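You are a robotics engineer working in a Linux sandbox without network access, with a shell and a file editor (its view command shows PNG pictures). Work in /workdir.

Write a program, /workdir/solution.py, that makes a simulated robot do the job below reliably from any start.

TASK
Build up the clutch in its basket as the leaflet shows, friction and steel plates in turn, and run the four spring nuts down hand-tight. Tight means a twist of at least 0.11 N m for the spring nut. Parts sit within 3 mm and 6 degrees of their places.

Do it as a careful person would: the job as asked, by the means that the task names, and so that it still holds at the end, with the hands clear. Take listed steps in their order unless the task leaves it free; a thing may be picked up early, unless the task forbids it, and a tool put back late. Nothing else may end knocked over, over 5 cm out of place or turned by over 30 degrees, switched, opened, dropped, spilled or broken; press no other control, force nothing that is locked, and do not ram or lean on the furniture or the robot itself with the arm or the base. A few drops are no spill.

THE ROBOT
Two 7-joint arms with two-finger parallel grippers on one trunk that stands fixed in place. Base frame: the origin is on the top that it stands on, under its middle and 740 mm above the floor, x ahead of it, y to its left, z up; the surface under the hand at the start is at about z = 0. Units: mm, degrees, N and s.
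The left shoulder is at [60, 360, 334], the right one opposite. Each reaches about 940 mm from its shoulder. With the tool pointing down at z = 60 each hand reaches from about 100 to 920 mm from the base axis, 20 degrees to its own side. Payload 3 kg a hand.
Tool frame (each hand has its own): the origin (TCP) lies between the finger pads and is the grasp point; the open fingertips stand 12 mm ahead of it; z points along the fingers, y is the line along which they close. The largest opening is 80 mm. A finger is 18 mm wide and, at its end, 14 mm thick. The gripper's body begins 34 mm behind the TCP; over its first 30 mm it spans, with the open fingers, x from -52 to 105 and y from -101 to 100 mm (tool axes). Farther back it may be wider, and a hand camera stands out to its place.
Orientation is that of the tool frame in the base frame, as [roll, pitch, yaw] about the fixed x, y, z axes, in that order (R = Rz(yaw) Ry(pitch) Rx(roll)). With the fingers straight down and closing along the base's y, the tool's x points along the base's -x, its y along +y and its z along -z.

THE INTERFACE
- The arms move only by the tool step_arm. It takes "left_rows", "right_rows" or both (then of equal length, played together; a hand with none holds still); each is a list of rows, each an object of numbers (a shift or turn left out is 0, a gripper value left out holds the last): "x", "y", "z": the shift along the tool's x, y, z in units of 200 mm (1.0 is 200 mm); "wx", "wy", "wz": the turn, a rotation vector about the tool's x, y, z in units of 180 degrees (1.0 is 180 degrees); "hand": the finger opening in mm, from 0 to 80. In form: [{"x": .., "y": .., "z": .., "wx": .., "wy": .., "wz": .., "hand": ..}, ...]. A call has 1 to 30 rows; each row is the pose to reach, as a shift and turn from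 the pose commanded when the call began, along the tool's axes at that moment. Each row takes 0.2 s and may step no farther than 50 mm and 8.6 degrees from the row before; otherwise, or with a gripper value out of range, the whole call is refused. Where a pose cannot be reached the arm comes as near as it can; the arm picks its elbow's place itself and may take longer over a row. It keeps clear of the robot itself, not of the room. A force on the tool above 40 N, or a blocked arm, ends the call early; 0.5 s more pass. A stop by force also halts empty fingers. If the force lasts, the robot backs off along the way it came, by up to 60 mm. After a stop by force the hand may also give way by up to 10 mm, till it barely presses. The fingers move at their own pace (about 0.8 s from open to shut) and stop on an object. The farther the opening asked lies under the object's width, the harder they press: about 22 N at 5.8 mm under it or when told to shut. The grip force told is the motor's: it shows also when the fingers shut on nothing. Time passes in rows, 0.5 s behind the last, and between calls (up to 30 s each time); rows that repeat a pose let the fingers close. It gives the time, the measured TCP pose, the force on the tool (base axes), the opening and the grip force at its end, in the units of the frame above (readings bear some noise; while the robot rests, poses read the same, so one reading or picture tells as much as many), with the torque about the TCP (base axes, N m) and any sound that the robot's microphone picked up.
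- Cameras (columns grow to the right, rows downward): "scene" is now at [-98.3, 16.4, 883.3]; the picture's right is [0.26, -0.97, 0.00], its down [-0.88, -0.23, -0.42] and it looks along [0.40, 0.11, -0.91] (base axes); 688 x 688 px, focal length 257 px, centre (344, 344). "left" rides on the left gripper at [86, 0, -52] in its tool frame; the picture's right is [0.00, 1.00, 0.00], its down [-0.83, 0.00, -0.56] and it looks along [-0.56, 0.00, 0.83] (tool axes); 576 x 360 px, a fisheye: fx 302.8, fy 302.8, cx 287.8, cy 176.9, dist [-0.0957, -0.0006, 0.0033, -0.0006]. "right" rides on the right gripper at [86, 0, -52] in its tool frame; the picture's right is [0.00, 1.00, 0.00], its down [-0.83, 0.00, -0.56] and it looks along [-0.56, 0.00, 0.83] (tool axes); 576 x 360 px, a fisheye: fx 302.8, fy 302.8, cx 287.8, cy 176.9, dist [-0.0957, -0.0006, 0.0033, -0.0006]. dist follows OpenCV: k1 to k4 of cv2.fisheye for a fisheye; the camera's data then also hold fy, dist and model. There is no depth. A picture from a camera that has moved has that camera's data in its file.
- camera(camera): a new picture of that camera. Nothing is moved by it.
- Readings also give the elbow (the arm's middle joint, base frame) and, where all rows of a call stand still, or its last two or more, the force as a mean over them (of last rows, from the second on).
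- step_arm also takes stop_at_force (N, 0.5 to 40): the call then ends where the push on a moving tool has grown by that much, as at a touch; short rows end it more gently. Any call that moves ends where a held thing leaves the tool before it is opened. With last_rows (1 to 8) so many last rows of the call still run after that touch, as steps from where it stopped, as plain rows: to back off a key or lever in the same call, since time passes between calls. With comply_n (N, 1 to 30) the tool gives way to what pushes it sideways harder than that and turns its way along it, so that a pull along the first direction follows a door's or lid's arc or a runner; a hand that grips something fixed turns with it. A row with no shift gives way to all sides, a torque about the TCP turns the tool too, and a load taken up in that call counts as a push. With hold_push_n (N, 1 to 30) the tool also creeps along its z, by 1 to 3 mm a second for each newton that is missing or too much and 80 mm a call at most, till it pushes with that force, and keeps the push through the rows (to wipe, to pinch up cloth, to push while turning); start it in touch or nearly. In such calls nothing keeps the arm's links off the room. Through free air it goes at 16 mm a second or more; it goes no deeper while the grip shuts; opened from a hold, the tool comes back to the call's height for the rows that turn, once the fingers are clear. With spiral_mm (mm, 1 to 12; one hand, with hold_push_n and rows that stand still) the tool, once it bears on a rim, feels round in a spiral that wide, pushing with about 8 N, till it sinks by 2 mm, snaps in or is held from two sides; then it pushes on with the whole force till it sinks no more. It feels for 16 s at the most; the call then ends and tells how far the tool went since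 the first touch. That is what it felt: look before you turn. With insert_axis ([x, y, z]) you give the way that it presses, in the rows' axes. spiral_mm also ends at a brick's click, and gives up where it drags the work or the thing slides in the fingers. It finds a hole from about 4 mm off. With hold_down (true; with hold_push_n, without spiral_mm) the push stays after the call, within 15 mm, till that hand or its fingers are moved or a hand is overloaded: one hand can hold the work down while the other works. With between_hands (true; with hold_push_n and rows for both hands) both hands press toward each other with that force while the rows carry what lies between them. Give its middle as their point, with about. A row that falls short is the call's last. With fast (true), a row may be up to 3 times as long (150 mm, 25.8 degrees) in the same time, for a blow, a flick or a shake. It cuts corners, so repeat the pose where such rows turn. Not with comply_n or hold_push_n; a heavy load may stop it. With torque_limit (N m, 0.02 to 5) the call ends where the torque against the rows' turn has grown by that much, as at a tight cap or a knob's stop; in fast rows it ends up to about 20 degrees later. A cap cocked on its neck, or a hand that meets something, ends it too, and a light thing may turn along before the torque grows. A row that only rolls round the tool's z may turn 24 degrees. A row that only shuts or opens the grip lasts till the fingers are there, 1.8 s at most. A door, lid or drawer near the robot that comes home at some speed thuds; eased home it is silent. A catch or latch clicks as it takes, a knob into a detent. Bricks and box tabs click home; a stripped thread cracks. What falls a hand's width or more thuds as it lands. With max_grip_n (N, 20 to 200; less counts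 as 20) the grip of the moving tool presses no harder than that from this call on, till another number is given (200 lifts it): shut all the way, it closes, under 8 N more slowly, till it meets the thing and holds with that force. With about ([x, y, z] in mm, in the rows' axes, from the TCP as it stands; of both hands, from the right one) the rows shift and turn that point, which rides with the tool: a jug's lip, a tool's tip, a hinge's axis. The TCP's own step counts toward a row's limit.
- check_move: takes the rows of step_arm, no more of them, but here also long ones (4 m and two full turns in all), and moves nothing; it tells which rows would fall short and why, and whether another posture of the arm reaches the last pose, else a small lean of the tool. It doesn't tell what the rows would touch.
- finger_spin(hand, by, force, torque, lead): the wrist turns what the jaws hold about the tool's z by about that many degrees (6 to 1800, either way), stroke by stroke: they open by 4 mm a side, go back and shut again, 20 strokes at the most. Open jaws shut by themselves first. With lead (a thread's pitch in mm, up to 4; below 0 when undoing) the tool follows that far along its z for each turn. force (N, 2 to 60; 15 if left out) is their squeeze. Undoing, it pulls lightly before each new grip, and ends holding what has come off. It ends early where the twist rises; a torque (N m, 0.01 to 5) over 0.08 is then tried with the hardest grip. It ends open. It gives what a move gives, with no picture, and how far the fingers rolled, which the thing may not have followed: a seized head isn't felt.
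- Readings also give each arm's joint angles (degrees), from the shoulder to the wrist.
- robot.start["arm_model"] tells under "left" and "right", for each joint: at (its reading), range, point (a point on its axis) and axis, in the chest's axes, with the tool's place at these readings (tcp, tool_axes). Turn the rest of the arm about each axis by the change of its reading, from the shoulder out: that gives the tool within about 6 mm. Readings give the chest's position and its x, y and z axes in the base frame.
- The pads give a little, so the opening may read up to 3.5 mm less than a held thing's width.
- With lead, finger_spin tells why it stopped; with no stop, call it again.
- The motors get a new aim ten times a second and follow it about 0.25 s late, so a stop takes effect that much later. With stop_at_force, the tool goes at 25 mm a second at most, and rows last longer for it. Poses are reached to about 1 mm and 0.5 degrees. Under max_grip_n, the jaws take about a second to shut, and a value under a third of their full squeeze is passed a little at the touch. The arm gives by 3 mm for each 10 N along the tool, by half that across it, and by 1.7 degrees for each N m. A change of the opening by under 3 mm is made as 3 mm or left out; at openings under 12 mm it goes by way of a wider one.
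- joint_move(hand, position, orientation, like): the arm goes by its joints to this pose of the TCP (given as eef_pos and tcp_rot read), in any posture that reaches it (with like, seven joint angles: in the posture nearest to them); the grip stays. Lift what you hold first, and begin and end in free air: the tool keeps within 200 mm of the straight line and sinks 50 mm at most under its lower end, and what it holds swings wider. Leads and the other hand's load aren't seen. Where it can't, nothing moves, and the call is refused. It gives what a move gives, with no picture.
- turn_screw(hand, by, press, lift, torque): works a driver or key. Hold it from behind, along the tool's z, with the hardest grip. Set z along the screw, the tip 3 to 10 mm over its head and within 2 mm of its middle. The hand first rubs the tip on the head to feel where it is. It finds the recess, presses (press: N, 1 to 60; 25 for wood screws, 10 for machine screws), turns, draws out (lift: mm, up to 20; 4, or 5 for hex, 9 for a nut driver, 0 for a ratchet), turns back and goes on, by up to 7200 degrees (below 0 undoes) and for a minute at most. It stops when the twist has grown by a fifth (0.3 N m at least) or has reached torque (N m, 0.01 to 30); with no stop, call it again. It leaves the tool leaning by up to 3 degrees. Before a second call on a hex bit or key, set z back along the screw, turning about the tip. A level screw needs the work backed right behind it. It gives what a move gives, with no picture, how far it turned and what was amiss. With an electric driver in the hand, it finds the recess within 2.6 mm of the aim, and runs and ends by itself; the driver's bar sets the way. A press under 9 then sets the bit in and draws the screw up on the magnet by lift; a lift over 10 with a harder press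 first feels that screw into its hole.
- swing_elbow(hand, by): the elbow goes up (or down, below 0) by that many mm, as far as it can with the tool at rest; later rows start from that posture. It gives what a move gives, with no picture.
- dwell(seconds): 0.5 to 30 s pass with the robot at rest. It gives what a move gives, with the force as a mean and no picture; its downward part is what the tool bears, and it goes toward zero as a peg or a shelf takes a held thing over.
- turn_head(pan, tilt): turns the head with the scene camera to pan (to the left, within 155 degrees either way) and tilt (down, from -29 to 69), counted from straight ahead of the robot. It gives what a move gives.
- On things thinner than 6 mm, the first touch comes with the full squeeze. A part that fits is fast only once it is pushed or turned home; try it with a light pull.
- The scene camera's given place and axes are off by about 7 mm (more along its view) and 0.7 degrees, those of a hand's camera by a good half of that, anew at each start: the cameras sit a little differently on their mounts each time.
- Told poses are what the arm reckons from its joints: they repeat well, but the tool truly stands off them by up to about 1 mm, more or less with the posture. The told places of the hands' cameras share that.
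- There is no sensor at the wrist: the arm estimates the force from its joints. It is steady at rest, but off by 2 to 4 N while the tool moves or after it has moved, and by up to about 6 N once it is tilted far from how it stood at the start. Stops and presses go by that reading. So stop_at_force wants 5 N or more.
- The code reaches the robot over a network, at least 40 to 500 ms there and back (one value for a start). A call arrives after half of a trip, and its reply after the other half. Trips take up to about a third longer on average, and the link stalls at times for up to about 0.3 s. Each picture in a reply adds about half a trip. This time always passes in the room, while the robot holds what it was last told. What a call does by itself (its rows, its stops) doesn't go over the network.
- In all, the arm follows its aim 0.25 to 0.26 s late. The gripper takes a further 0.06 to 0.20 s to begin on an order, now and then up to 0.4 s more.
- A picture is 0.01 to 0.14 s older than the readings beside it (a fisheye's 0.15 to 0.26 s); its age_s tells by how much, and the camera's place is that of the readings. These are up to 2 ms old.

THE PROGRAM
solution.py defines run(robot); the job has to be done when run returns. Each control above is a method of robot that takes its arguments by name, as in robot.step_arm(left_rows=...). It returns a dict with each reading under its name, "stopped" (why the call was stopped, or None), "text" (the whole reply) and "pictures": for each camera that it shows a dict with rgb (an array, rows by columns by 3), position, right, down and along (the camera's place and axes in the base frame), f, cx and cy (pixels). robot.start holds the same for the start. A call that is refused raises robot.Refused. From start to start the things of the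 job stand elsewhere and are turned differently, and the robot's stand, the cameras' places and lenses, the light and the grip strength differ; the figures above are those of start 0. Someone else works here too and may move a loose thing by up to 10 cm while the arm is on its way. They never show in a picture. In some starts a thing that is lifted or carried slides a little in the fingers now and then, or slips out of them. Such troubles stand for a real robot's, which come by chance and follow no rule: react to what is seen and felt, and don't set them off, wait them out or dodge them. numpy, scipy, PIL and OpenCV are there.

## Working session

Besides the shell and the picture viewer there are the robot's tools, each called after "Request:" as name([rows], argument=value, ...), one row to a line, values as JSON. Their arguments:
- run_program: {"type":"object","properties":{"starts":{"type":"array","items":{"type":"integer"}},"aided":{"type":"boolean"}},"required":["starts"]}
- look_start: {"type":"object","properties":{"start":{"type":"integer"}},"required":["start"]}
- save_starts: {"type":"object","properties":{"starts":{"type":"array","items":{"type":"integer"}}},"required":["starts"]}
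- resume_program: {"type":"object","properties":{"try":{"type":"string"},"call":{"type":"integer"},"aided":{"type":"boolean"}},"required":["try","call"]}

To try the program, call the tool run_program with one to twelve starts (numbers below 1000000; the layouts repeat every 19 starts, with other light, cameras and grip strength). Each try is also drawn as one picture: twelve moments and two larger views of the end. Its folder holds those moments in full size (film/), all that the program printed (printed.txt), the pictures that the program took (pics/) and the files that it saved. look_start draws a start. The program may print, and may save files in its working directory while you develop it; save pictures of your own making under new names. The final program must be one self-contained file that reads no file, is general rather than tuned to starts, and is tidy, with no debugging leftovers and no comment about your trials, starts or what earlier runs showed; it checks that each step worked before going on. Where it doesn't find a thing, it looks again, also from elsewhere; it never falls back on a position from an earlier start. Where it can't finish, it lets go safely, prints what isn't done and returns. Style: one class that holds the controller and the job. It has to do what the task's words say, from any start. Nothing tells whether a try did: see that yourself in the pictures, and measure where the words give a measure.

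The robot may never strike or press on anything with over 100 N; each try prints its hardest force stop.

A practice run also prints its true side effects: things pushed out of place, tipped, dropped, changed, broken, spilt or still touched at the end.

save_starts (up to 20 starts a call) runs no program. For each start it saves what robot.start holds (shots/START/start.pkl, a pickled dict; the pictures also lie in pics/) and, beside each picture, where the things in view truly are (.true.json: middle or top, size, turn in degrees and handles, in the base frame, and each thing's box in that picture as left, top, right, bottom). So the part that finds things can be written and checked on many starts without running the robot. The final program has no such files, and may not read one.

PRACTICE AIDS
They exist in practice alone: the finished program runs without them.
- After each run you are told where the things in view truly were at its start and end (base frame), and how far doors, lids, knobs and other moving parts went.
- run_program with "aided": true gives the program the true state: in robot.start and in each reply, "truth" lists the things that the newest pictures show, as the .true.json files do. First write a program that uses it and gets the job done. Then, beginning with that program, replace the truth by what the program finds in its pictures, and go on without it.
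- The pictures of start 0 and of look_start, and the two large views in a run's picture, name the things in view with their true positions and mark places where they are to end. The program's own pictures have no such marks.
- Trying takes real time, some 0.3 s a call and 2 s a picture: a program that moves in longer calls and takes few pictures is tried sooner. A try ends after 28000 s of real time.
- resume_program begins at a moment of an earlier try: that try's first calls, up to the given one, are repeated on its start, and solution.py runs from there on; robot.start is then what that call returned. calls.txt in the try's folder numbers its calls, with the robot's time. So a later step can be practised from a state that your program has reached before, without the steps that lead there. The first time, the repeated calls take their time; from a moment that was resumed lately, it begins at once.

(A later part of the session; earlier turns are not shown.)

```bash
cd /workdir; cat src/c_pictures.py src/d_room.py
```

```text
# ---------------------------------------------------------------- pictures

def prepare(picture, camera, opening):
    """A hand camera's picture with its colour slopes, in units of the grain, where the hand is not in the way."""
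    view = Record(**picture, told=np.eye(4))
    u, _, vt = np.linalg.svd(np.array([view.right, view.down, view.along], float).T)
    view.told[:3, :3], view.told[:3, 3] = u @ vt, view.position
    height, width = view.rgb.shape[:2]
    column, row = np.meshgrid(np.arange(width) - view.cx, np.arange(height) - view.cy)
    view.valid = np.uint8((np.hypot(column, row) < 0.91 * view.f) & (row < 0.6 * view.f - 0.15 * abs(column)))
    view.valid[[0, 1, -2, -1]] = view.valid[:, [0, 1, -2, -1]] = 0
    for side in (-1, 1):
        corners = [(x, side * (opening / 2 + y), z) for x in (-10, 10) for y, z in FINGER_PROFILE]
        pixels = project(view, carry(inverse(camera), corners))
        cv2.fillConvexPoly(view.valid, cv2.convexHull(np.int32(pixels)), 0)
    view.smooth = cv2.GaussianBlur(view.rgb.astype(np.float32), (0, 0), 0.7)
    channels = view.smooth @ np.float32([[1, 1, 0.5], [1.5, -1, 0.5], [0.5, 0, -1]])
    dx, dy = (cv2.Scharr(channels, cv2.CV_32F, *order) for order in ((1, 0), (0, 1)))
    grain = np.maximum(np.percentile(np.hypot(dx, dy)[view.valid > 0], 40, axis=0), 16)
    view.dx, view.dy = dx, dy = [np.float32(d / grain * view.valid[..., None]) for d in (dx, dy)]
    doubled = np.stack([np.sum(dx * dx - dy * dy, -1), np.sum(2 * dx * dy, -1)], -1)
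    view.grain = cv2.GaussianBlur(doubled / (np.sum(dx * dx + dy * dy, -1, keepdims=True) + 30), (0, 0), 0.8)
    return view


def project(view, points):
    """Pixels of points that are given in the camera's frame."""
    x, y, z = np.moveaxis(points, -1, 0)
    r = np.maximum(np.hypot(x, y), 1e-6)
    angle = np.arctan2(r, z)
    bent = np.where(angle < 1.4, angle * np.polyval([*view.dist[::-1], 1], angle * angle), 9) / r
    return np.stack([x * bent * view.f + view.cx, y * bent * view.fy + view.cy], -1)


def sample(image, pixels, blend=cv2.INTER_LINEAR):
    """The image's values at any array of pixels."""
    flat = np.float32(pixels).reshape(-1, 2)
    padded = np.zeros((len(flat) // 256 + 1, 256, 2), np.float32)
    padded.reshape(-1, 2)[:len(flat)] = flat
    values = cv2.remap(image, padded, None, blend).reshape(-1, *image.shape[2:])
    return values[:len(flat)].reshape(*pixels.shape[:-1], *image.shape[2:])


def in_sight(view, points, others=()):
    """Which points (camera's frame) lie in the picture and not behind the other (part, pose) pairs."""
    seen = sample(view.valid, project(view, points), cv2.INTER_NEAREST) > 0
    for other, placed in others:
        there = inverse(placed)
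        seen[seen] = ~blocked(other, carry(there, points[seen]), there[:3, 3])
    return seen


def pixels_and_normals(view, placed, points, tangents):
    pixels = project(view, carry(placed, points))
    way = project(view, carry(placed, points + 0.1 * tangents)) - pixels
    return pixels, way[:, ::-1] * [1, -1] / np.maximum(np.linalg.norm(way, axis=1, keepdims=True), 1e-9)


def crossings(view, pixels, normals, reach):
    """The places and strengths of the picture's edges along each normal."""
    steps = np.arange(-reach - 1, reach + 1.1, 0.5)
    line = pixels[:, None] + steps[:, None] * normals[:, None]
    dx, dy, (nx, ny) = sample(view.dx, line), sample(view.dy, line), np.float32(normals.T[..., None, None])
    across, along = np.sum((dx * nx + dy * ny) ** 2, -1), np.sum((dy * nx - dx * ny) ** 2, -1)
    level = gaussian_filter1d(np.sqrt(across), 1.0, axis=1)
    before, here, after = level[:, :-2], level[:, 1:-1], level[:, 2:]
    peak = (here > before) & (here >= after)
    places = steps[1:-1] + 0.25 * (after - before) / np.where(peak, 2 * here - before - after, np.inf)
    strength = np.maximum(across - 2 * along, 0) / (across + along + 12)
    return places, peak * strength[:, 1:-1] * (0.5 + 0.5 * here / (here.max(1, keepdims=True) + 1e-6))


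def fit(sights, spread, reach=3.0):
    """Finds the numbers x that lay edges best on pictures.

    sights: (view, part, x -> the part's pose in the camera's frame, solids in the way) for each sight;
    spread: how far each number may be expected from 0; reach: how many pixels the edges may be off at first.
    Gives x and, for each sight, the share of its edges that lie on the picture's.
    """
    x = np.zeros(len(spread))
    for blurs in ((reach, reach / 1.5, reach / 2.2), (max(reach / 3, 1.0), 0.8), (0.6, 0.6)):
        found = []
        for view, part, placed, others in sights:
            T = placed(x)
            points, tangents = edges(part, inverse(T)[:3, 3])
            seen = in_sight(view, carry(T, points), others)
            points = points[seen]
            pixels, normals = pixels_and_normals(view, T, points, tangents[seen])
            places, strength = crossings(view, pixels, normals, 2.5 * blurs[0])
            slope = np.zeros((len(points), len(x)))
            for i, step in enumerate(np.eye(len(x)) * 0.05):
                moved = placed(x + step)
                if not np.array_equal(moved, T):
                    slope[:, i] = np.sum((project(view, carry(moved, points)) - pixels) * normals, 1) / 0.05
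            found.append((slope, places + (slope @ x)[:, None], strength))
        for blur in np.repeat(blurs, 4):
            matrix, vector, shares = np.diag(1 / np.square(spread)), np.zeros(len(x)), []
            for slope, places, strength in found:
                weight = strength * np.exp(-0.5 * ((places - (slope @ x)[:, None]) / blur) ** 2)
                shares.append(np.minimum(weight.sum(1), 1).sum() / max(len(weight), 20))
                weight /= (weight.sum(1, keepdims=True) + 0.25) * blur ** 2 * 2
                matrix += slope.T @ (slope * weight.sum(1, keepdims=True))
                vector += slope.T @ np.sum(weight * places, 1)
            x = np.linalg.solve(matrix, vector)
    return x, np.array(shares)


def refine(view, part, placed, spread, reach=2.5, others=()):
    """The share of fitting edges and the pose (base frame) of one part that is near a given pose."""
    x, shares = fit([(view, part, lambda x: view.eye @ nudged(placed, *x), [(o, view.eye @ T) for o, T in others])],
                    spread, reach)
    return shares[0], nudged(placed, *x)


def match(view, part, placed, reach, rise=(0,), stride=1.6):
    """Slides the part's edges over the picture, reach mm either way; gives the best score and its pose."""
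    T = view.eye @ placed
    points, tangents = edges(part, inverse(T)[:3, 3])
    points, tangents = (a[::len(points) // 130 + 1] for a in (points, tangents))
    nx, ny = pixels_and_normals(view, T, points, tangents)[1].T
    steps = np.linspace(-reach, reach, 2 * int(reach * view.f / np.linalg.norm(T[:3, 3]) / stride) + 3)
    shifts = np.stack(np.meshgrid(steps, steps, rise), -1).reshape(-1, 3)
    points, grain, scores = np.float32(carry(T, points)), np.c_[nx * nx - ny * ny, 2 * nx * ny], []
    for some in np.array_split(np.float32(shifts @ view.eye[:3, :3].T), len(shifts) // 400 + 1):
        scores.extend(np.mean(np.sum(sample(view.grain, project(view, points + some[:, None])) * grain, -1), 1))
    return max(scores), nudged(placed, *shifts[np.argmax(scores)])


def ground(view, level=15.0, cell=2.0):
    """The picture as a map of a level plane: its points, where it is known, and its tints against the surroundings."""
    camera = inverse(view.eye)
    half = min(1.1 * camera[2, 3] + 130, 400)
    steps = np.arange(-half, half, cell)
    points = np.stack(np.meshgrid(camera[0, 3] + steps, camera[1, 3] + steps, [level]), -1)[:, :, 0]
    pixels = project(view, carry(view.eye, points))
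    known = sample(view.valid, pixels, cv2.INTER_NEAREST) > 0
    known &= np.linalg.norm(points - camera[:3, 3], axis=-1) < 2.2 * (camera[2, 3] - level) + 20
    tints = np.log(sample(view.smooth, pixels) + 6) @ np.float32([[1, 0, 0], [-1, -1, 1], [0, 1, 0]])
    tints = np.where(known[..., None], tints - np.median(tints[known], 0), 0)
    coded = np.uint8(np.clip(tints * [100, 100, 50] + 128, 0, 255))
    near, far = ((cv2.medianBlur(coded, int(span / cell) | 1) - 128.0) / [100, 100, 50] for span in (60, 240))
    return Record(points=points, known=known, cell=cell, fine=tints - near, coarse=tints - far)


def seeds(plane, part, free):
    """The free places of a ground map whose tint suits the part, best first."""
    tint, weights = np.array(part.tint), np.array([1, 1, 0.08])
    contrast = plane.coarse if part.band[1] - part.band[0] > 30 or part.radius > 70 else plane.fine
    amount = contrast @ (tint * weights) / (tint ** 2 @ weights)
    stray = np.sqrt((contrast - amount[..., None] * tint) ** 2 @ weights / (tint ** 2 @ weights))
    likeness = np.float32(np.clip(np.minimum(amount, 1.5) - 0.7 * stray, 0, 1) * (plane.known & free))
    inner, outer = part.band
    steps = np.arange(-(outer // plane.cell) - 6, outer // plane.cell + 7) * plane.cell
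    r = np.hypot(*np.meshgrid(steps, steps))
    band, around = (r >= inner) & (r <= outer), (r > outer + 4) & (r < outer + 12) | (r < inner - 6)
    response = cv2.filter2D(likeness, -1, band / band.sum() - around / around.sum(), borderType=cv2.BORDER_CONSTANT)
    peaks = (response == maximum_filter(response, int(outer * 1.5 / plane.cell) | 1)) & (response > 0.12) & free
    order = np.argsort(-response[peaks])
    return plane.points[peaks][order], response[peaks][order]


# ---------------------------------------------------------------- the hand, the board and the leaflet's steps

def block(x0, x1, y0, y1, z0, z1, spacing):
    """Points on the faces of a box."""
    sides = [np.linspace(a, b, int((b - a) / spacing) + 2) for a, b in ((x0, x1), (y0, y1), (z0, z1))]
    grid = np.stack(np.meshgrid(*sides), -1)
    shell = np.ones(grid.shape[:3], bool)
    shell[1:-1, 1:-1, 1:-1] = False
    return grid[shell]


def hand_points(opening):
    finger = FINGER + [0, opening / 2, 0]
    return np.vstack([PALM, finger, finger * [1, -1, 1]])


def paint(heights, outline, top):
    """Raises a height map (1 mm cells) to top within the convex hull of some points."""
    hull = cv2.convexHull(np.int32(np.rint(outline[:, 1::-1] - MAP_CORNER[::-1])))
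    column, row, width, height = cv2.boundingRect(np.clip(hull, 0, np.array(heights.shape[::-1], np.int32) - 1))
    inside = cv2.fillConvexPoly(np.zeros((height, width), np.uint8), np.int32(hull - [column, row]), 1)
    window = heights[row:row + height, column:column + width]
    np.maximum(window, inside * np.float32(top), out=window)


def height_at(heights, points):
    cells = np.clip(np.rint(points[..., :2] - MAP_CORNER).astype(int), 0, np.array(heights.shape) - 1)
    return heights[cells[..., 0], cells[..., 1]]


def room(heights, placed, points):
    """How far the points of a placed body could sink before they touch the height map."""
    points = carry(placed, points)
    return np.min(points[:, 2] - height_at(heights, points))


def room_behind(heights, hand, points):
    """The least room that a hand has on its way back from a pose."""
    return min(room(heights, backed(hand, rise), points) for rise in (0, 15, 32, LOOK_HEIGHT)[:1 + 3 * (lean(hand) < 175)])


def widened(heights, margin):
    return cv2.dilate(heights, cv2.getStructuringElement(cv2.MORPH_ELLIPSE if margin < 6 else 0, (2 * margin + 1,) * 2))


def circle(x, y, radius):
    angles = np.linspace(0, 2 * np.pi, 32, endpoint=False)
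    return np.c_[x + radius * np.cos(angles), y + radius * np.sin(angles), 0 * angles]


TIP, ARM_GIVE = 12.0, 0.33
CAMERA = pose(86, 0, -51.6) @ pose(ry=-34.22) @ pose(rz=90)
FINGER_PROFILE = [(-1, 13), (14, 13), (-1, -8), (36, -34), (8, -34)]
FINGER = np.vstack([block(-9, 9, 0, 13.5, -5, TIP, 2.5), block(-10, 10, 2, 23, -19, -5, 4),
                    block(-11, 11, 8, 34, -34, -19, 4)])
PALM = np.vstack([block(-30, 30, -102, 102, -100, -32, 7), block(-52, -30, -22, 22, -85, -44, 7),
                  block(30, 105, -24, 24, -90, -50, 7), block(-55, 55, -55, 55, -270, -100, 14)])
# Points of the hand, and how far the robot keeps them from the middle of either arm's foot.
KEEP_OFF = [((0, 75, -67), 137), ((0, -75, -67), 137), ((77, 0, -65), 134), ((0, 0, -160), 160), ((0, 0, -32), 142)]
FOOT_HEIGHT = 86.0
MAP_CORNER, MAP_SIZE = np.array([-150, -750]), (950, 1550)

# The work board as seen from the basket's axis: boxes (x0, x1, y0, y1, top) and posts (x, y, radius, top).
BOARD, RACK, TRUNK = 9.0, 16.0, 900.0
RACKS = [(178, y) for y in (-320, -160, 0, 160, 320)]
BOXES = ([(-81, 260, -420, 420, BOARD), (245, 261, -420, 420, 20)]
         + [(x - 60, x + 60, y + side - 3, y + side + 3, RACK) for x, y in RACKS for side in (-27, 27)]
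         + [(43, 73, y - 2, y + 2, RACK) for y in (-139, -111)]
         + [(272 + rise * 0.38, 500, -250, 270, rise + 10) for rise in range(0, 280, 10)])
POSTS = [(13, y, 4.5, 17.2) for y in (-215, -270, -325, -380)] + [(73, -330, 11.5, 17.2)]
SMALL_PLACES = [(x, y, BOARD) for x in (95, 150) for y in range(-360, 361, 40)]
LARGE_PLACES = [(x, y, RACK) for x, y in RACKS] + [(35, y, BOARD) for y in range(-340, 341, 20)]

# How each part is held from above: height of the fingertips over its foot, how much higher they may go, the
# width gripped, the opening on the way there (a smaller one grips from inside) and the hand's turn against the basket.
GRIPS = {kind: Record(tips=tips, slack=slack, width=width, opening=opening, turn=turn)
         for kind, tips, slack, width, opening, turn in [
             ('washer', -1.5, 2.2, 38, 52, 0), ('hub', 28, 0, 62.7, 78, 45), ('pressure plate', 6, 4, 26.4, 42, 0),
             ('friction plate', -3.5, 4.2, 57, 42, 0), ('steel plate', -3.5, 4.2, 51.7, 37, 0),
             ('spring', 14.5, 3, 17.3, 31, 45), ('lifter', 0.8, 0.5, 70, 80, 45), ('nut', 7.5, 2.5, 16, 29, 45),
             ('bearing', 2.5, 2, 26, 39, 0), ('pin', 9.2, 2, 16, 29, 0)]}

# The leaflet's steps: the part, the part that locates it and its place on that, and three heights: of its foot when
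# seated, of what the foot has to clear on the way in, and of what the fingertips would come down on.
STUDS = [circle(0, 0, POST_CIRCLE)[i, :2] for i in (4, 20, 12, 28)]
STEPS = [Record(kind=kind, on=on, place=place, foot=foot, entry=entry, ledge=ledge)
         for kind, on, place, foot, entry, ledge in [
             ('washer', 'basket', (0, 0), 43.2, 61, 42.6), ('hub', 'basket', (0, 0), 46.2, 71, 62),
             ('friction plate', 'basket', (0, 0), 49.6, 73, 62), ('steel plate', 'hub', (0, 0), 52.7, 73, 62),
             ('friction plate', 'basket', (0, 0), 54.5, 73, 62), ('steel plate', 'hub', (0, 0), 57.5, 73, 62),
             ('friction plate', 'basket', (0, 0), 59.3, 73, 62), ('pressure plate', 'hub', (0, 0), 62.3, 105, 66),
             *[('spring', 'hub', stud, 66.1, 105, 78) for stud in STUDS], ('lifter', 'hub', (0, 0), 90.2, 105, 66),
             *[('nut', 'hub', stud, 94.6, 105, 99.6) for stud in STUDS],
             ('bearing', 'lifter', (0, 0), 94.6, 105, 99.6), ('pin', 'bearing', (0, 0), 95.8, 105, 103.5)]]
RINGS = 'friction plate', 'steel plate'
LIFTER_WAIST = 33.0
NUT_TORQUE, THREAD_PITCH, THREAD_LENGTH = 0.12, 1.0, 7.0
PITCHES = [0, 18, 30, 40, 47, 52, 57, -10, -20, -28, -33]
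LOOK_HEIGHT, ARRIVAL = 50.0, 116.0
HOLD_SPREAD = 0.4, 0.3, 0.3, 0.5, 0.5, 0.7

# Where a hand looks from: distance and bearing from its arm's base, height, the hand's turn and its pitch.
LOOKOUTS = {'right': [(330, 25, 170, 0, 40), (330, 72, 170, 0, 40), (560, 62, 190, 0, 34), (470, 35, 180, 0, 34)],
            'left': [(330, 30, 190, 0, 50), (310, -18, 190, 0, 48), (420, -12, 180, 0, 30)]}
MORE_LOOKOUTS = {'right': [(310, 50, 120, 0, 30), (400, 10, 150, 0, 20), (420, 50, 140, 0, 25), (340, 45, 190, 0, 55),
                           (340, 66, 190, 0, 50), (420, 20, 190, -70, 40), (400, 45, 190, 80, 40),
                           (600, 50, 200, 0, 10)],
                 'left': [(400, 20, 190, 0, 45), (380, 5, 190, 80, 40), (480, -45, 190, -70, 40), (460, 18, 190, 0, 10),
                          (340, -45, 190, 0, 45)]}
PARKS = {'right': (400, -13, 350, 13, 0), 'left': (416, 35, 400, 35, 0)}
MIRROR = {'right': 1, 'left': -1}
```

```bash
cd /workdir; cat src/e_job.py
```

```text
class ClutchJob:
    """The controller of both arms and the job: find each part, fetch it, fit it and check that it sits."""

    def __init__(self, robot):
        self.robot, self.state = robot, robot.start
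        self.aim = {hand: self.told(hand) for hand in PARKS}
        self.base = {hand: np.add(robot.start['arm_model'][hand]['point'][0], robot.start['chest position'])
                     for hand in PARKS}
        self.mount = {hand: np.eye(4) for hand in PARKS}
        self.parked = set()
        self.site = None
        self.floor = np.zeros(MAP_SIZE, np.float32)
        self.seen_site = {}
        self.loose = []
        self.last_seen = {}
        self.misses = []
        self.fitted = []
        self.load = None

    # ------------------------------------------------------------ moving

    def told(self, hand):
        T = pose(*self.state[f'{hand}_eef_pos'])
        T[:3, :3] = Rotation.from_euler('xyz', self.state[f'{hand}_tcp_rot'], degrees=True).as_matrix()
        return T

    def width(self, hand):
        return self.state[f'{hand}_grip_width']

    def obey(self, hand, reply):
        """Takes over the reply to a call in which the robot chose the hand's way itself."""
        self.state = reply
        self.aim[hand] = self.told(hand)

    def rows(self, hand, path, opening=None):
        extra = {} if opening is None else {'hand': float(np.clip(opening, 0, 80))}
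        changes = [numbers(inverse(self.aim[hand]) @ T) / np.repeat([200, 180], 3) for T in path]
        return {f'{hand}_rows': [dict(zip(('x', 'y', 'z', 'wx', 'wy', 'wz'), c.tolist()), **extra) for c in changes]}

    def move(self, hand, *goals, pace=40.0, opening=None, rest=0, **options):
        """Goes straight from goal to goal, pace mm a row; tells whether the hand got through."""
        path = line([self.aim[hand], *goals], pace)
        path += path[-1:] * rest
        self.parked.discard(hand)
        for rows in (path[i:i + 30] for i in range(0, len(path), 30)):
            self.state = self.robot.step_arm(**self.rows(hand, rows, opening), **options)
            told, passed = self.told(hand), [self.aim[hand], *rows]
            lag = numbers(inverse(rows[-1]) @ told)
            if self.state['stopped']:
                self.aim[hand] = min(line(passed, 0.2), key=lambda T: np.linalg.norm(T[:3, 3] - told[:3, 3]))
                return False
            if np.abs(lag).max() > 2.5 and any('out of reach' in key for key in self.state):
                self.aim[hand] = told
                return False
            # Rows count from the pose last commanded, which is never told: the readings keep its estimate true.
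            whole, last = (np.linalg.norm(T[:3, 3] - rows[-1][:3, 3]) for T in (passed[0], passed[-2]))
            settled = whole > 3 and last < 13
            self.aim[hand] = rows[-1] @ pose(*lag * 0.5 * settled)
        return True

    def press(self, hand, goals, force, **options):
        """Goes through the poses while the hand pushes along its fingers; the arm gives, so its aim ends deeper."""
        rows = self.rows(hand, line([self.aim[hand], *goals], 10))
        self.obey(hand, self.robot.step_arm(**rows, hold_push_n=force, **options))
        self.aim[hand] = self.aim[hand] @ pose(z=ARM_GIVE * force)

    def rise(self, hand, by, **options):
        return self.move(hand, nudged(self.aim[hand], 0, 0, by), **options)

    def set_fingers(self, hand, opening):
        self.move(hand, self.aim[hand], opening=opening)

    def around(self, hand, T):
        """A pose as distance and bearing from the arm's base, height, the wrist's turn from that bearing, and pitch."""
        x, y = T[:2, 3] - self.base[hand][:2]
        bearing, fingers = np.degrees(np.arctan2(y, x)), (pose(rz=-heading(T)) @ T)[:3, 2]
        return np.array([np.hypot(x, y), bearing, T[2, 3], wrap(MIRROR[hand] * (heading(T) - bearing) - 45) + 45,
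                         np.degrees(np.arctan2(-fingers[0], -fingers[2]))])

    def from_around(self, hand, distance, bearing, z, turn, pitch):
        x, y = self.base[hand][:2] + distance * pose(rz=bearing)[:2, 0]
        return tool(x, y, z, bearing + MIRROR[hand] * turn, pitch)

    def arc(self, hand, first, last, pace):
        """Poses from one to the other that swing round the arm's base and keep the wrist within its range."""
        a, b = self.around(hand, first), self.around(hand, last)
        if first is self.aim[hand]:
            wound = -self.state[f'{hand}_joint angles'][6]
            a[3] = wound + wrap(a[3] - wound)
        change = np.abs(b - a)
        length = np.linalg.norm([change[0], np.radians(change[1]) * max(a[0], b[0]), change[2]])
        count = int(max(length, 5 * np.hypot((b - a) @ [0, 1, 0, MIRROR[hand], 0], change[4])) / pace) + 1
        return [self.from_around(hand, *p) for p in np.linspace(a, b, count + 1)[1:-1]] + [last]

    def travel(self, hand, goal, opening=None):
        """Goes up, over to above the goal and down to it, no higher than the things on the way demand."""
        heights = self.heights()
        heights = widened(heights * (heights < TRUNK), 12)
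        body = np.vstack([hand_points(w) for w in (self.width(hand), opening or self.width(hand))])
        if self.load is not None:
            body = np.vstack([body, carry(self.load.held, PARTS[self.load.kind].points)])
        path = [self.aim[hand], *self.arc(hand, self.aim[hand], goal, 32)]
        need = np.array([np.clip(12 - room(heights, T, body), 0, 200) for T in path])
        index = np.arange(len(path))
        need = np.maximum(need, np.maximum(need[np.maximum(index - 1, 0)], need[np.minimum(index + 1, index[-1])]))
        lifts = np.max(need - 14 * abs(index[:, None] - index), axis=1)
        path = [nudged(T, 0, 0, lift) for T, lift in zip(path, lifts)]
        if lifts[0] > 10 and not self.move(hand, path[0], pace=25 if self.load is None else 12):
            return False
        return self.move(hand, *path[1:], path[-1], goal, opening=opening, rest=1)

    def can_reach(self, hand, *goals):
        """Whether the arm can go through these poses, if need be after taking up a fresh posture."""
        self.make_way(hand)
        if np.abs(self.state[f'{hand}_joint angles'])[[2, 4]].max() > 55:
            self.park(hand)
        path = [T for first, last in zip([self.aim[hand], *goals], goals) for T in self.arc(hand, first, last, 200)]
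        try:
            if 'every row is in reach' in self.robot.check_move(**self.rows(hand, path[-30:]))['text']:
                return True
        except self.robot.Refused:
            pass
        if hand in self.parked:
            return False
        self.park(hand)
        return self.can_reach(hand, *goals)

    def park(self, hand):
        """Takes the hand out of the way and gives the arm its plain posture, with the elbow up."""
        if hand in self.parked:
            return
        home, (_, bearing, _, turn, _) = self.from_around(hand, *PARKS[hand]), PARKS[hand]
        if not self.travel(hand, home):
            self.rise(hand, max(230 - self.aim[hand][2, 3], 0), pace=20)
        if self.aim[hand][2, 3] > 150:
            angles = Rotation.from_matrix(home[:3, :3]).as_euler('xyz', degrees=True)
            with suppress(self.robot.Refused):
                self.obey(hand, self.robot.joint_move(hand=hand, position=home[:3, 3].tolist(), orientation=angles.tolist(),
                                                      like=[MIRROR[hand] * bearing, -25, 0, 140, 0, 65, -turn]))
        self.parked.add(hand)

    def make_way(self, hand):
        self.park('left' if hand == 'right' else 'right')

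    # ------------------------------------------------------------ what is where

    def set_site(self, basket):
        """Fixes the frame of the basket's axis at table height, and with it the map of the board."""
        self.site = pose(*basket[:2, 3], rz=wrap(heading(basket), 90))
        self.seen_site = dict.fromkeys(PARKS, self.site)
        self.fitted = [Record(kind='basket', pose=pose(z=PARTS['basket'].height / 2))]
        self.floor[:] = 0
        for x0, x1, y0, y1, top in BOXES:
            paint(self.floor, carry(self.site, block(x0, x1, y0, y1, 0, 0, 1000)), top)
        for x, y, radius, top in POSTS:
            paint(self.floor, carry(self.site, circle(x, y, radius)), top)
        paint(self.floor, carry(self.site, block(-70, 70, -70, 70, 0, 0, 1000)), 26)
        paint(self.floor, carry(self.site, circle(0, 0, 69)), 43)
        paint(self.floor, carry(self.site, circle(0, 0, 63)), PARTS['basket'].height)
        paint(self.floor, circle(0, 0, 52), TRUNK)
        paint(self.floor, block(-150, 800, -750, -468, 0, 0, 2000), 140)

    def heights(self, *ignore):
        """The height map of the board with all that stands on it."""
        heights = self.floor.copy()
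        things = [(t.kind, t.pose) for t in self.loose if not any(t is other for other in ignore)]
        for kind, T in things + [(t.kind, self.site @ t.pose) for t in self.fitted[1:]]:
            points = carry(T, PARTS[kind].points)
            for top in np.unique(np.ceil(points[:, 2])) if PARTS[kind].radius > 30 else [points[:, 2].max()]:
                paint(heights, points[points[:, 2] > top - 1] if PARTS[kind].radius > 30 else points, top)
        return heights

    # ------------------------------------------------------------ seeing

    def look(self, hand):
        picture = self.robot.camera(camera=hand)['pictures'][hand]
        view = prepare(picture, CAMERA @ self.mount[hand], self.width(hand))
        view.eye, view.hand = inverse(view.told @ self.mount[hand]), hand
        return view

    def look_from(self, hand, lookout):
        self.make_way(hand)
        self.travel(hand, self.from_around(hand, *lookout), opening=80)
        return self.look(hand)

    def find_basket(self, views):
        part, found = PARTS['basket'], []
        for view in views:
            plane = ground(view, level=25)
            for (x, y, _), _ in list(zip(*seeds(plane, part, plane.known)))[:2]:
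                guesses = [pose(x, y, part.height / 2, rz=yaw) for yaw in range(-20, 21, 5)]
                _, T = max((match(view, part, T, 24, (-12, -4, 4, 12), 2.6) for T in guesses), key=lambda m: m[0])
                share, T = refine(view, part, T, (5, 5, 5, 0.5, 0.5, 3), 5)
                found.append((share * np.mean(in_sight(view, carry(view.eye @ T, part.points))), T))
        share, T = max(found, key=lambda f: f[0], default=(0, None))
        return T if share > 0.25 else None

    def calibrate(self, hand):
        """Finds how the camera sits on the hand, from pictures of the basket all round."""
        distance, bearing = self.around(hand, self.site)[:2]
        distance = max(distance, 350)
        for higher in (0, 25):
            views = [self.look_from(hand, (distance, bearing, z + higher, turn, pitch))
                     for z, turn, pitch in ((135, 0, 30), (130, -80, 0), (120, 45, 0), (145, 160, 0))]
            if self.solve_mount(hand, views):
                return views
        raise RuntimeError(f'the {hand} camera cannot be set up on the basket')

    def solve_mount(self, hand, views):
        part, basket = PARTS['basket'], self.site @ self.fitted[0].pose
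        matrix, vector = [], []
        for view in views:
            view.eye = inverse(view.told)
            seen = refine(view, part, match(view, part, basket, 24, range(-16, 17, 4), 3)[1], (4, 4, 4, 1, 1, 2), 5)[1]
            matrix.append(np.c_[-view.told[:3, :3], np.eye(3)[:, :2]])
            vector.append(seen[:3, 3] - basket[:3, 3])
        first = np.linalg.lstsq(np.vstack(matrix), np.concatenate(vector), rcond=None)[0]
        mount, basket = pose(*first[:3]), nudged(basket, *first[3:])
        for reach in (7, 3):
            sights = [(view, part, lambda x, view=view, i=i: inverse(view.told @ pose(*x[10 + 6 * i:16 + 6 * i]) @ mount @ pose(*x[:6]))
                       @ nudged(basket, *x[6:9], 0, 0, x[9]), ()) for i, view in enumerate(views)]
            x, shares = fit(sights, [3] * 3 + [0.5] * 3 + [2, 2, 0.5, 2] + ([0.35] * 3 + [0.1] * 3) * len(views), reach)
            mount, basket = mount @ pose(*x[:6]), nudged(basket, *x[6:9], 0, 0, x[9])
        if shares.min() < 0.3:
            return False
        self.mount[hand] = mount
        if hand == 'right':
            self.set_site(basket)
        return True

    def locate(self, view, kind, point, reach, votes=None):
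        """The likeliest way in which a part of this kind lies on the line of sight to a point low down on it.

        One picture can mislead about a slim part: the votes of earlier ones for each of its ways count, too.
        """
        part, camera, tries = PARTS[kind], inverse(view.eye)[:3, 3], []
        near = height_at(self.floor, np.vstack([circle(*point[:2], r) for r in np.arange(0, part.radius + 15, 3)]))
        for level in np.intersect1d(near, [0, BOARD, RACK][:2 + (part.radius > 15)]):
            for index, way in enumerate(ways(kind)):
                up = -foot(part, way)
                x, y, _ = camera + (point - camera) * (level + min(up, 12) - camera[2]) / (point[2] - camera[2])
                score, T = match(view, part, pose(x, y, level + up) @ way, reach)
                tries.append((score - 0.3 * self.misfit(part, T), index, T))
        count = 2 if part.radius > 15 else 4 if votes is None else len(ways(kind))
        shares, poses = np.zeros(len(ways(kind))), {}
        for _, index, T in sorted(tries, key=lambda t: -t[0])[:count]:
            share, T = refine(view, part, T, (2, 2, 0.3, 0.3, 0.3, 6))
            share -= 0.15 * self.misfit(part, T) + 0.05 * (lean(T) > 135)
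            if share > shares[index]:
                shares[index], poses[index] = share, T
        if not poses:
            return Record(share=0)
        votes = shares + (0 if votes is None or part.radius > 15 else 0.6 * votes)
        best = max(poses, key=lambda index: votes[index])
        return Record(kind=kind, pose=poses[best], share=shares[best], votes=votes,
                      range=np.linalg.norm(poses[best][:3, 3] - camera))

    def misfit(self, part, T):
        """Whether the part would float over the board's map or be sunk into it."""
        points = carry(T, part.points)
        under = height_at(self.floor, points if part.radius > 15 else T[:3, 3] + circle(0, 0, 3)).max()
        sunk = height_at(self.floor, T[:3, 3] + 0.7 * (points - T[:3, 3])) > foot(part, T) + 3
        return under < foot(part, T) - 3 or np.mean(sunk) > 0.06

    def missing(self, kind):
        return sum(s.kind == kind for s in STEPS[len(self.fitted) - 1:]) - sum(t.kind == kind for t in self.loose)

    def recheck(self, view, thing):
        """Finds a known thing anew in a picture, or else strikes it off the list."""
        point = thing.pose[:3, 3] - [0, 0, max(PARTS[thing.kind].height / 2 - 12, 0)]
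        found = self.locate(view, thing.kind, point, 6, thing.votes)
        if found.share > (0.16 if lean(thing.pose) > 45 else 0.24):
            vars(thing).update(vars(found))
        else:
            self.forget(thing)

    def notice(self, view, wanted=None):
        """Brings the list of loose things up to date with a picture."""
        camera = inverse(view.eye)[:3, 3]
        for thing in list(self.loose):
            distance = np.linalg.norm(thing.pose[:3, 3] - camera)
            if thing is wanted or distance < 0.75 * thing.range and self.clear_view(view, thing):
                self.recheck(view, thing)
        for large in (True, False):
            kinds = {s.kind for s in STEPS[len(self.fitted) - 1:] if (PARTS[s.kind].radius > 15) == large}
            if any(self.missing(kind) > 0 for kind in kinds):
                self.discover(view, [kind for kind in PARTS if kind in kinds], large)

    def discover(self, view, kinds, large):
        """Lists things of these kinds that a picture shows beside the known ones; a blot goes to its best match."""
        plane, offers = ground(view), []
        free = self.unexplained(view, plane.points, large)
        for kind in kinds:
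            for point, likeness in list(zip(*seeds(plane, PARTS[kind], free)))[:7]:
                if np.mean(plane.known[np.linalg.norm(plane.points - point, axis=-1) < PARTS[kind].radius + 3]) > 0.85:
                    found = self.locate(view, kind, point, 8)
                    if found.share > 0.25 and found.share + likeness > PARTS[kind].proof:
                        offers.append((found.share + likeness, found))
        for _, found in sorted(offers, key=lambda offer: -offer[0]):
            radius = PARTS[found.kind].radius
            close = [t for t in self.loose if apart(t.pose, found.pose) < max(radius, PARTS[t.kind].radius) + 4]
            if all(PARTS[t.kind].radius < radius - 10 for t in close):
                self.loose = [t for t in self.loose if not any(t is c for c in close)] + [found]
                found.votes *= 0
                self.recheck(view, found)

    def forget(self, thing):
        self.loose = [t for t in self.loose if t is not thing]

    def clear_view(self, view, thing):
        """Whether the thing, if it is still there, shows well in the picture."""
        others = [(PARTS[t.kind], view.eye @ t.pose) for t in self.loose if t is not thing and apart(t.pose, thing.pose) < 120]
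        others.append((PARTS['basket'], view.eye @ self.site @ self.fitted[0].pose))
        sight = thing.pose[:3, 3] - inverse(view.eye)[:3, 3]
        points = carry(view.eye @ thing.pose, PARTS[thing.kind].points)
        return -sight[2] > 0.55 * np.linalg.norm(sight) and np.mean(in_sight(view, points, others)) > 0.9

    def unexplained(self, view, points, large):
        """Which points lie in the work area and are not hidden by a known thing (with large: by a large one)."""
        taken = np.zeros_like(view.valid)
        things = [(t.kind, t.pose) for t in self.loose if PARTS[t.kind].radius > 15 or not large]
        for kind, T in things + [(t.kind, self.site @ t.pose) for t in self.fitted]:
            pixels = project(view, carry(view.eye @ T, PARTS[kind].points[::3]))
            pixels = pixels[np.abs(pixels - [view.cx, view.cy]).max(1) < 2 * view.f]
            if len(pixels):
                cv2.fillConvexPoly(taken, cv2.convexHull(np.int32(pixels)), 1)
        free = sample(taken, project(view, carry(view.eye, points)), cv2.INTER_NEAREST) == 0
        free &= (height_at(self.floor, points) < 22) & (points[..., 0] > 0) & (points[..., 1] < 660)
        for middle, radius in [(base[:2], 92) for base in self.base.values()] + [((0, 0), 75)]:
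            free &= np.linalg.norm(points[..., :2] - middle, axis=-1) > radius
        return free
```

```bash
cd /workdir; sed -n 1,270p src/f_work.py
```

```text
    def survey(self):
        """Finds the basket, sets up both cameras on it and lists the loose parts."""
        views = [self.look_from('right', lookout) for lookout in LOOKOUTS['right']]
        basket = self.find_basket(views[::-1][:2])
        for lookout in MORE_LOOKOUTS['right']:
            if basket is None:
                basket = self.find_basket([self.look_from('right', lookout)])
        if basket is None:
            raise RuntimeError('the basket is not to be found')
        self.set_site(basket)
        views += self.calibrate('right')[:1]
        views += [self.look_from('left', lookout) for lookout in LOOKOUTS['left']] + self.calibrate('left')[:1]
        for view in views:
            view.eye = inverse(view.told @ self.mount[view.hand])
            self.notice(view)
        for kind in ('hub', 'pressure plate'):
            self.search(kind)

    def search(self, kind, near=None):
        """Looks round, beginning near a given pose, until a loose part of this kind is known."""
        lookouts = [(hand, lookout) for hand in PARKS for lookout in LOOKOUTS[hand] + MORE_LOOKOUTS[hand]]
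        if near is None:
            near = self.last_seen.get(kind, self.site @ pose(y=250 if PARTS[kind].radius > 50 else -300))
        lookouts.sort(key=lambda at: apart(self.from_around(at[0], *at[1]) @ CAMERA, near)
                      + 150 * (at[0] in self.parked))
        for hand, lookout in lookouts:
            if any(thing.kind == kind for thing in self.loose):
                break
            self.notice(self.look_from(hand, lookout))
        return [thing for thing in self.loose if thing.kind == kind]

    # ------------------------------------------------------------ planning

    def strain(self, hand, T):
        """A rough cost of a pose for the arm; infinite where it is plainly out of reach."""
        fingers, turn = T[:3, 2], self.around(hand, T)[3]
        to_shoulder = self.base[hand] - T[:3, 3] + 207 * fingers
        aside = to_shoulder - (to_shoulder @ fingers) * fingers
        to_shoulder -= 88 * aside / np.linalg.norm(aside)
        stretch, level = np.linalg.norm(to_shoulder), np.hypot(*to_shoulder[:2])
        gap = min(np.linalg.norm(carry(T, point) - [*base[:2], FOOT_HEIGHT]) - distance
                  for point, distance in KEEP_OFF for base in self.base.values())
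        if not (215 < stretch < 700 and -105 < turn < 195 and gap > -8):
            return np.inf
        forearm = np.arctan2(to_shoulder[2], level) + np.arccos((stretch ** 2 + 47600) / (786 * stretch))
        wrist = 78 + np.degrees(np.arcsin(fingers[:2] @ to_shoulder[:2] / level) - forearm)
        if wrist < -10:
            return np.inf
        return (12 * ((turn - 35) / 120) ** 2 + 0.4 * max(260 - stretch, stretch - 640, 0) + max(18 - wrist, 0)
                + 1.5 * max(12 - gap, 0) + 14 * (hand == 'left'))

    def grasp(self, thing, yaw, pitch, heights):
        """One way to take a thing, or None where the hand has no room."""
        part, grip, (x, y, z) = PARTS[thing.kind], GRIPS[thing.kind], thing.pose[:3, 3]
        width, tips, slack = grip.width, grip.tips, grip.slack
        off = abs(wrap(yaw - facing(thing.pose), 90))
        askew = 0.4 * off * lying(thing.pose)
        if thing.kind == 'lifter' and off < 22:
            width, askew = LIFTER_WAIST, 9.0
        if lean(thing.pose) > 45 and abs(pose(rz=yaw)[:3, 1] @ thing.pose[:3, 2]) < 0.7:
            T, slack = tool(x, y, z, yaw, pitch) @ pose(z=-10.3), 2.0
        else:
            if lying(thing.pose):
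                width, tips, slack = part.height, 3.0, 7.0
            corner = 8.6 * np.cos(np.radians(pitch)) + 9 * abs(np.sin(np.radians(pitch)))
            T = tool(x, y, foot(part, thing.pose) + tips + corner, yaw, pitch) @ pose(z=8.6 - TIP)
        for margin in (1, 0.5):
            opening = width + askew + margin * (grip.opening - grip.width)
            body = np.vstack([hand_points(width), hand_points(opening)[len(PALM):]])
            lift = max(0.5 - room_behind(heights[0], T, body), 0)
            if lift <= slack:
                T = nudged(T, 0, 0, lift)
                tight = sum(room_behind(wider, T, body) < 0 for wider in heights[1:]) + 4 * (1 - margin)
                return Record(pose=T, yaw=yaw, pitch=pitch, width=width + askew / 2, play=3 + askew / 2, body=body,
                              opening=min(opening, 80), cost=0.4 * abs(pitch) + 3 * lift + 12 * tight + 8 * askew)
        return None

    def grasps(self, thing, heights):
        """The ways in which either hand may take a thing, the best first."""
        part, found = PARTS[thing.kind], []
        if lying(thing.pose):
            yaws = facing(thing.pose) + np.add.outer(range(0, 360, 90), (0, -22, 22)).ravel()
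        else:
            yaws = facing(thing.pose) + GRIPS[thing.kind].turn + np.arange(0, 360, 45 if thing.kind == 'lifter' else part.period or 15)
        steepest = 60 if part.radius < 15 else 40 * (thing.kind not in RINGS)
        for yaw, pitch in product(yaws, [pitch for pitch in PITCHES if abs(pitch) <= steepest]):
            take = self.grasp(thing, yaw, pitch, heights)
            for hand in PARKS if take else ():
                again = sum(miss.hand == hand and apart(miss.pose, take.pose) < 15 and abs(wrap(miss.yaw - yaw)) < 25
                            and abs(miss.pitch - pitch) < 12 for miss in self.misses)
                cost = take.cost + 40 * again + self.strain(hand, take.pose)
                found.append(Record(**{**vars(take), 'cost': cost}, hand=hand, thing=thing))
        return sorted((take for take in found if take.cost < np.inf), key=lambda take: take.cost)

    def support(self, step):
        """The fitted part that locates a step's part."""
        return [thing for thing in self.fitted if thing.kind == step.on][-1]

    def seat(self, step, support):
        """A step's part in its place, given the pose of the part that locates it."""
        x, y, _ = carry(pose(*support[:2, 3], rz=heading(support)), [*step.place, 0])
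        return pose(x, y, step.foot + PARTS[step.kind].height / 2, rz=heading(support))

    def hand_at(self, step, support, held, yaw):
        """The hand's pose, turned near yaw, that sets the held part in its place."""
        part, seat = PARTS[step.kind], self.seat(step, support)
        lying = tool(0, 0, 0, yaw) @ held
        twist = heading(lying) - heading(seat)
        return seat @ pose(rz=twist - (wrap(twist, part.period) if part.period else 0)) @ inverse(held)

    def way_in(self, step, take, held):
        """The hand's pose with the part in its place, for a part held upright from above."""
        if take.pitch or lean(take.pose @ held) > 10 or step.kind == 'nut' and take.hand == 'left':
            return None
        support = self.seen_site[take.hand] @ self.support(step).pose
        goals = [self.hand_at(step, support, held, heading(self.site) + GRIPS[step.kind].turn + yaw)
                 for yaw in range(0, 360, 90)]
        goal = min(goals, key=lambda T: self.strain(take.hand, T))
        return goal if self.strain(take.hand, goal) < np.inf else None

    def spare_places(self, thing):
        """The nearest free places from which the right hand could take a thing from above."""
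        part, turn, found = PARTS[thing.kind], heading(self.site) + GRIPS[thing.kind].turn, []
        for x, y, z in carry(self.site, SMALL_PLACES if part.radius < 40 else LARGE_PLACES):
            there = pose(x, y, z)
            if (min(self.strain('right', tool(x, y, z + 30, turn + yaw)) for yaw in range(0, 360, 90)) < 10
                    and height_at(self.floor, circle(x, y, max(part.radius + 2, 16))).max() < z + 1
                    and all(apart(t.pose, there) > (30 if t is thing else PARTS[t.kind].radius + max(part.radius + 12, 34))
                            for t in self.loose)):
                found.append(there)
        return sorted(found, key=lambda there: apart(there, thing.pose))[:6]

    def way_down(self, take, held, heights, places, stand):
        """The hand's pose that sets a part down at one of the places, standing or lying."""
        kind, part, best, least = take.thing.kind, PARTS[take.thing.kind], None, np.inf
        for pitch in PITCHES:
            tilt = lean(tool(0, 0, 0, 0, pitch) @ held)
            off = abs(tilt - 90) if not stand else min(tilt, 180 - tilt) if kind == 'spring' else tilt
            if off > (11 if part.radius < 10 else 5):
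                continue
            for place, yaw in product(places, range(0, 360, 30 if part.radius < 30 else 15)):
                P = tool(0, 0, 0, yaw, pitch) @ held
                T = tool(*place[:3, 3] - [*P[:2, 3], foot(part, P)], yaw, pitch)
                outward = P[:3, 2] @ pose(rz=self.around('right', T)[1])[:3, 0]
                cost = (self.strain(take.hand, T) + 0.3 * abs(pitch) + 2 * off + 0.04 * apart(T, take.pose)
                        + (0 if stand else 40 * (1 - (abs(outward) if kind == 'spring' else outward)))
                        + (abs(wrap(heading(P) - heading(self.site), part.period)) if part.period else 0))
                lift = max(1 - room_behind(heights, T, take.body), 0) if cost < least else np.inf
                if lift < 3 and cost + 8 * lift < least:
                    best, least = nudged(T, 0, 0, lift), cost + 8 * lift
        return best

    def maps(self, *ignore):
        heights = self.heights(*ignore)
        return [widened(heights, margin) for margin in (1, 3, 5)]

    def plan(self, things, step=None):
        """How to fit one of the things at once, else how to set it down better; None if none can be taken."""
        options = []
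        for thing in things:
            heights, places = self.maps(thing), self.spare_places(thing)
            options += [(take, heights[2], places) for take in self.grasps(thing, heights)]
        options.sort(key=lambda option: option[0].cost)
        for aim in ('fit', 'stand', 'lay')[step is None:]:
            refused = []
            for take, heights, places in options:
                if sum(other.thing is take.thing and other.hand == take.hand for other in refused) > 15:
                    continue
                held, above = inverse(take.pose) @ take.thing.pose, backed(take.pose, LOOK_HEIGHT)
                goal = (self.way_in(step, take, held) if aim == 'fit'
                        else self.way_down(take, held, heights, places, aim == 'stand'))
                if goal is not None:
                    if self.can_reach(take.hand, above, take.pose, above, nudged(goal, 0, 0, 50), goal):
                        return Record(**vars(take), aim=aim, goal=goal)
                    refused.append(take)
        return None

    def plan_clearing(self, things):
        """How to take away the neighbour that is most in the way of the things."""
        def hindrance(other):
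            return (sum(len(self.grasps(t, self.maps(t, other))) - count for t, count in zip(things, counts) if t is not other)
                    - min(apart(t.pose, other.pose) for t in things if t is not other) / 200)

        counts = [len(self.grasps(thing, self.maps(thing))) for thing in things]
        others = [t for t in self.loose if any(0 < apart(t.pose, wanted.pose) < 140 for wanted in things)]
        return next(filter(None, (self.plan([other]) for other in sorted(others, key=hindrance, reverse=True))), None)

    # ------------------------------------------------------------ handling

    def lower(self, hand, *goals, pace=2, force=6):
        """Feels down to the last of the poses; tells how far above it the hand has come to rest."""
        self.move(hand, *goals, pace=pace, stop_at_force=force)
        return self.told(hand)[2, 3] - goals[-1][2, 3]

    def holding(self, hand, play=3):
        return abs(self.width(hand) - self.load.width) < play

    def let_go(self, hand, rise=LOOK_HEIGHT):
        self.set_fingers(hand, self.load.opening)
        self.load = None
        self.move(hand, backed(self.aim[hand], 12), backed(self.aim[hand], rise), pace=12, rest=1)

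    def keeps_hold(self, hand):
        """Whether the load is still in the hand; if it has slipped out, looks for it below."""
        if self.load is not None and not self.holding(hand):
            self.last_seen[self.load.kind] = self.told(hand)
            self.load.opening = 80
            self.let_go(hand, max(150 - self.aim[hand][2, 3], 12))
            self.notice(self.look(hand))
        return self.load is not None

    def bring(self, hand, goal):
        """Carries the load to a pose, at the second go from a fresh posture; tells whether it has arrived."""
        for _ in range(2):
            arrived = self.travel(hand, goal)
            if not self.keeps_hold(hand) or arrived:
                return self.load is not None
            self.park(hand)
            if not self.keeps_hold(hand):
                break
        return False

    def pick(self, plan):
        """Looks at the planned thing from close by and lifts it; tells whether the hand holds it."""
        hand, thing, expected = plan.hand, plan.thing, plan.thing.pose
        self.last_seen[thing.kind] = expected
        self.misses.append(plan)
        if not self.travel(hand, backed(plan.pose, LOOK_HEIGHT), min(plan.opening + abs(plan.pitch) / 2, 80)):
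            return False
        far = self.look(hand)
        self.notice(far, thing)
        if not any(t is thing for t in self.loose):
            return False
        period = (180 if thing.kind == 'spring' else 360) if lying(expected) else PARTS[thing.kind].period
        turn = wrap(facing(thing.pose) - facing(expected), period) if period else 0
        if apart(thing.pose, expected) > 12 or abs(turn) > 20 or abs(lean(thing.pose) - lean(expected)) > 45:
            self.misses.pop()
            return False
        take = self.grasp(thing, plan.yaw + turn, plan.pitch, self.maps(thing))
        if take is None:
            return False
        self.move(hand, backed(take.pose, 30), opening=take.opening, pace=12, rest=1)
        self.forget(thing)
        if not self.grip(hand, thing, take, far):
            self.notice(self.look(hand))
            return False
        self.misses.pop()
        self.move(hand, backed(take.pose, 30), pace=12)
        return self.keeps_hold(hand)

    def grip(self, hand, thing, take, far):
        """Goes down round a thing and grips it; if that fails, goes up again empty."""
        if self.lower(hand, *[backed(take.pose, rise) for rise in (4.5, 3, 1.5, 0)], pace=4) > 1.6:
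            self.move(hand, backed(take.pose, LOOK_HEIGHT), pace=12, rest=1)
            return False
        self.set_fingers(hand, 0 if take.opening > take.width else take.width + 9)
        self.load = Record(kind=thing.kind, width=take.width, opening=take.opening, pose=take.pose, hand=hand)
        if not self.holding(hand, take.play):
            self.let_go(hand)
            return False
        self.load.width = self.width(hand)
        self.load.held = self.measure_hold(far, self.look(hand), PARTS[thing.kind], thing.pose)
        return True

    def measure_hold(self, far, near, part, seen):
        """The part's pose in the hand, from the pictures before and after gripping; the fingers have centred it."""
        hand = self.told(near.hand)
        held = inverse(hand) @ seen
        centring = pose(y=-held[1, 3])
```

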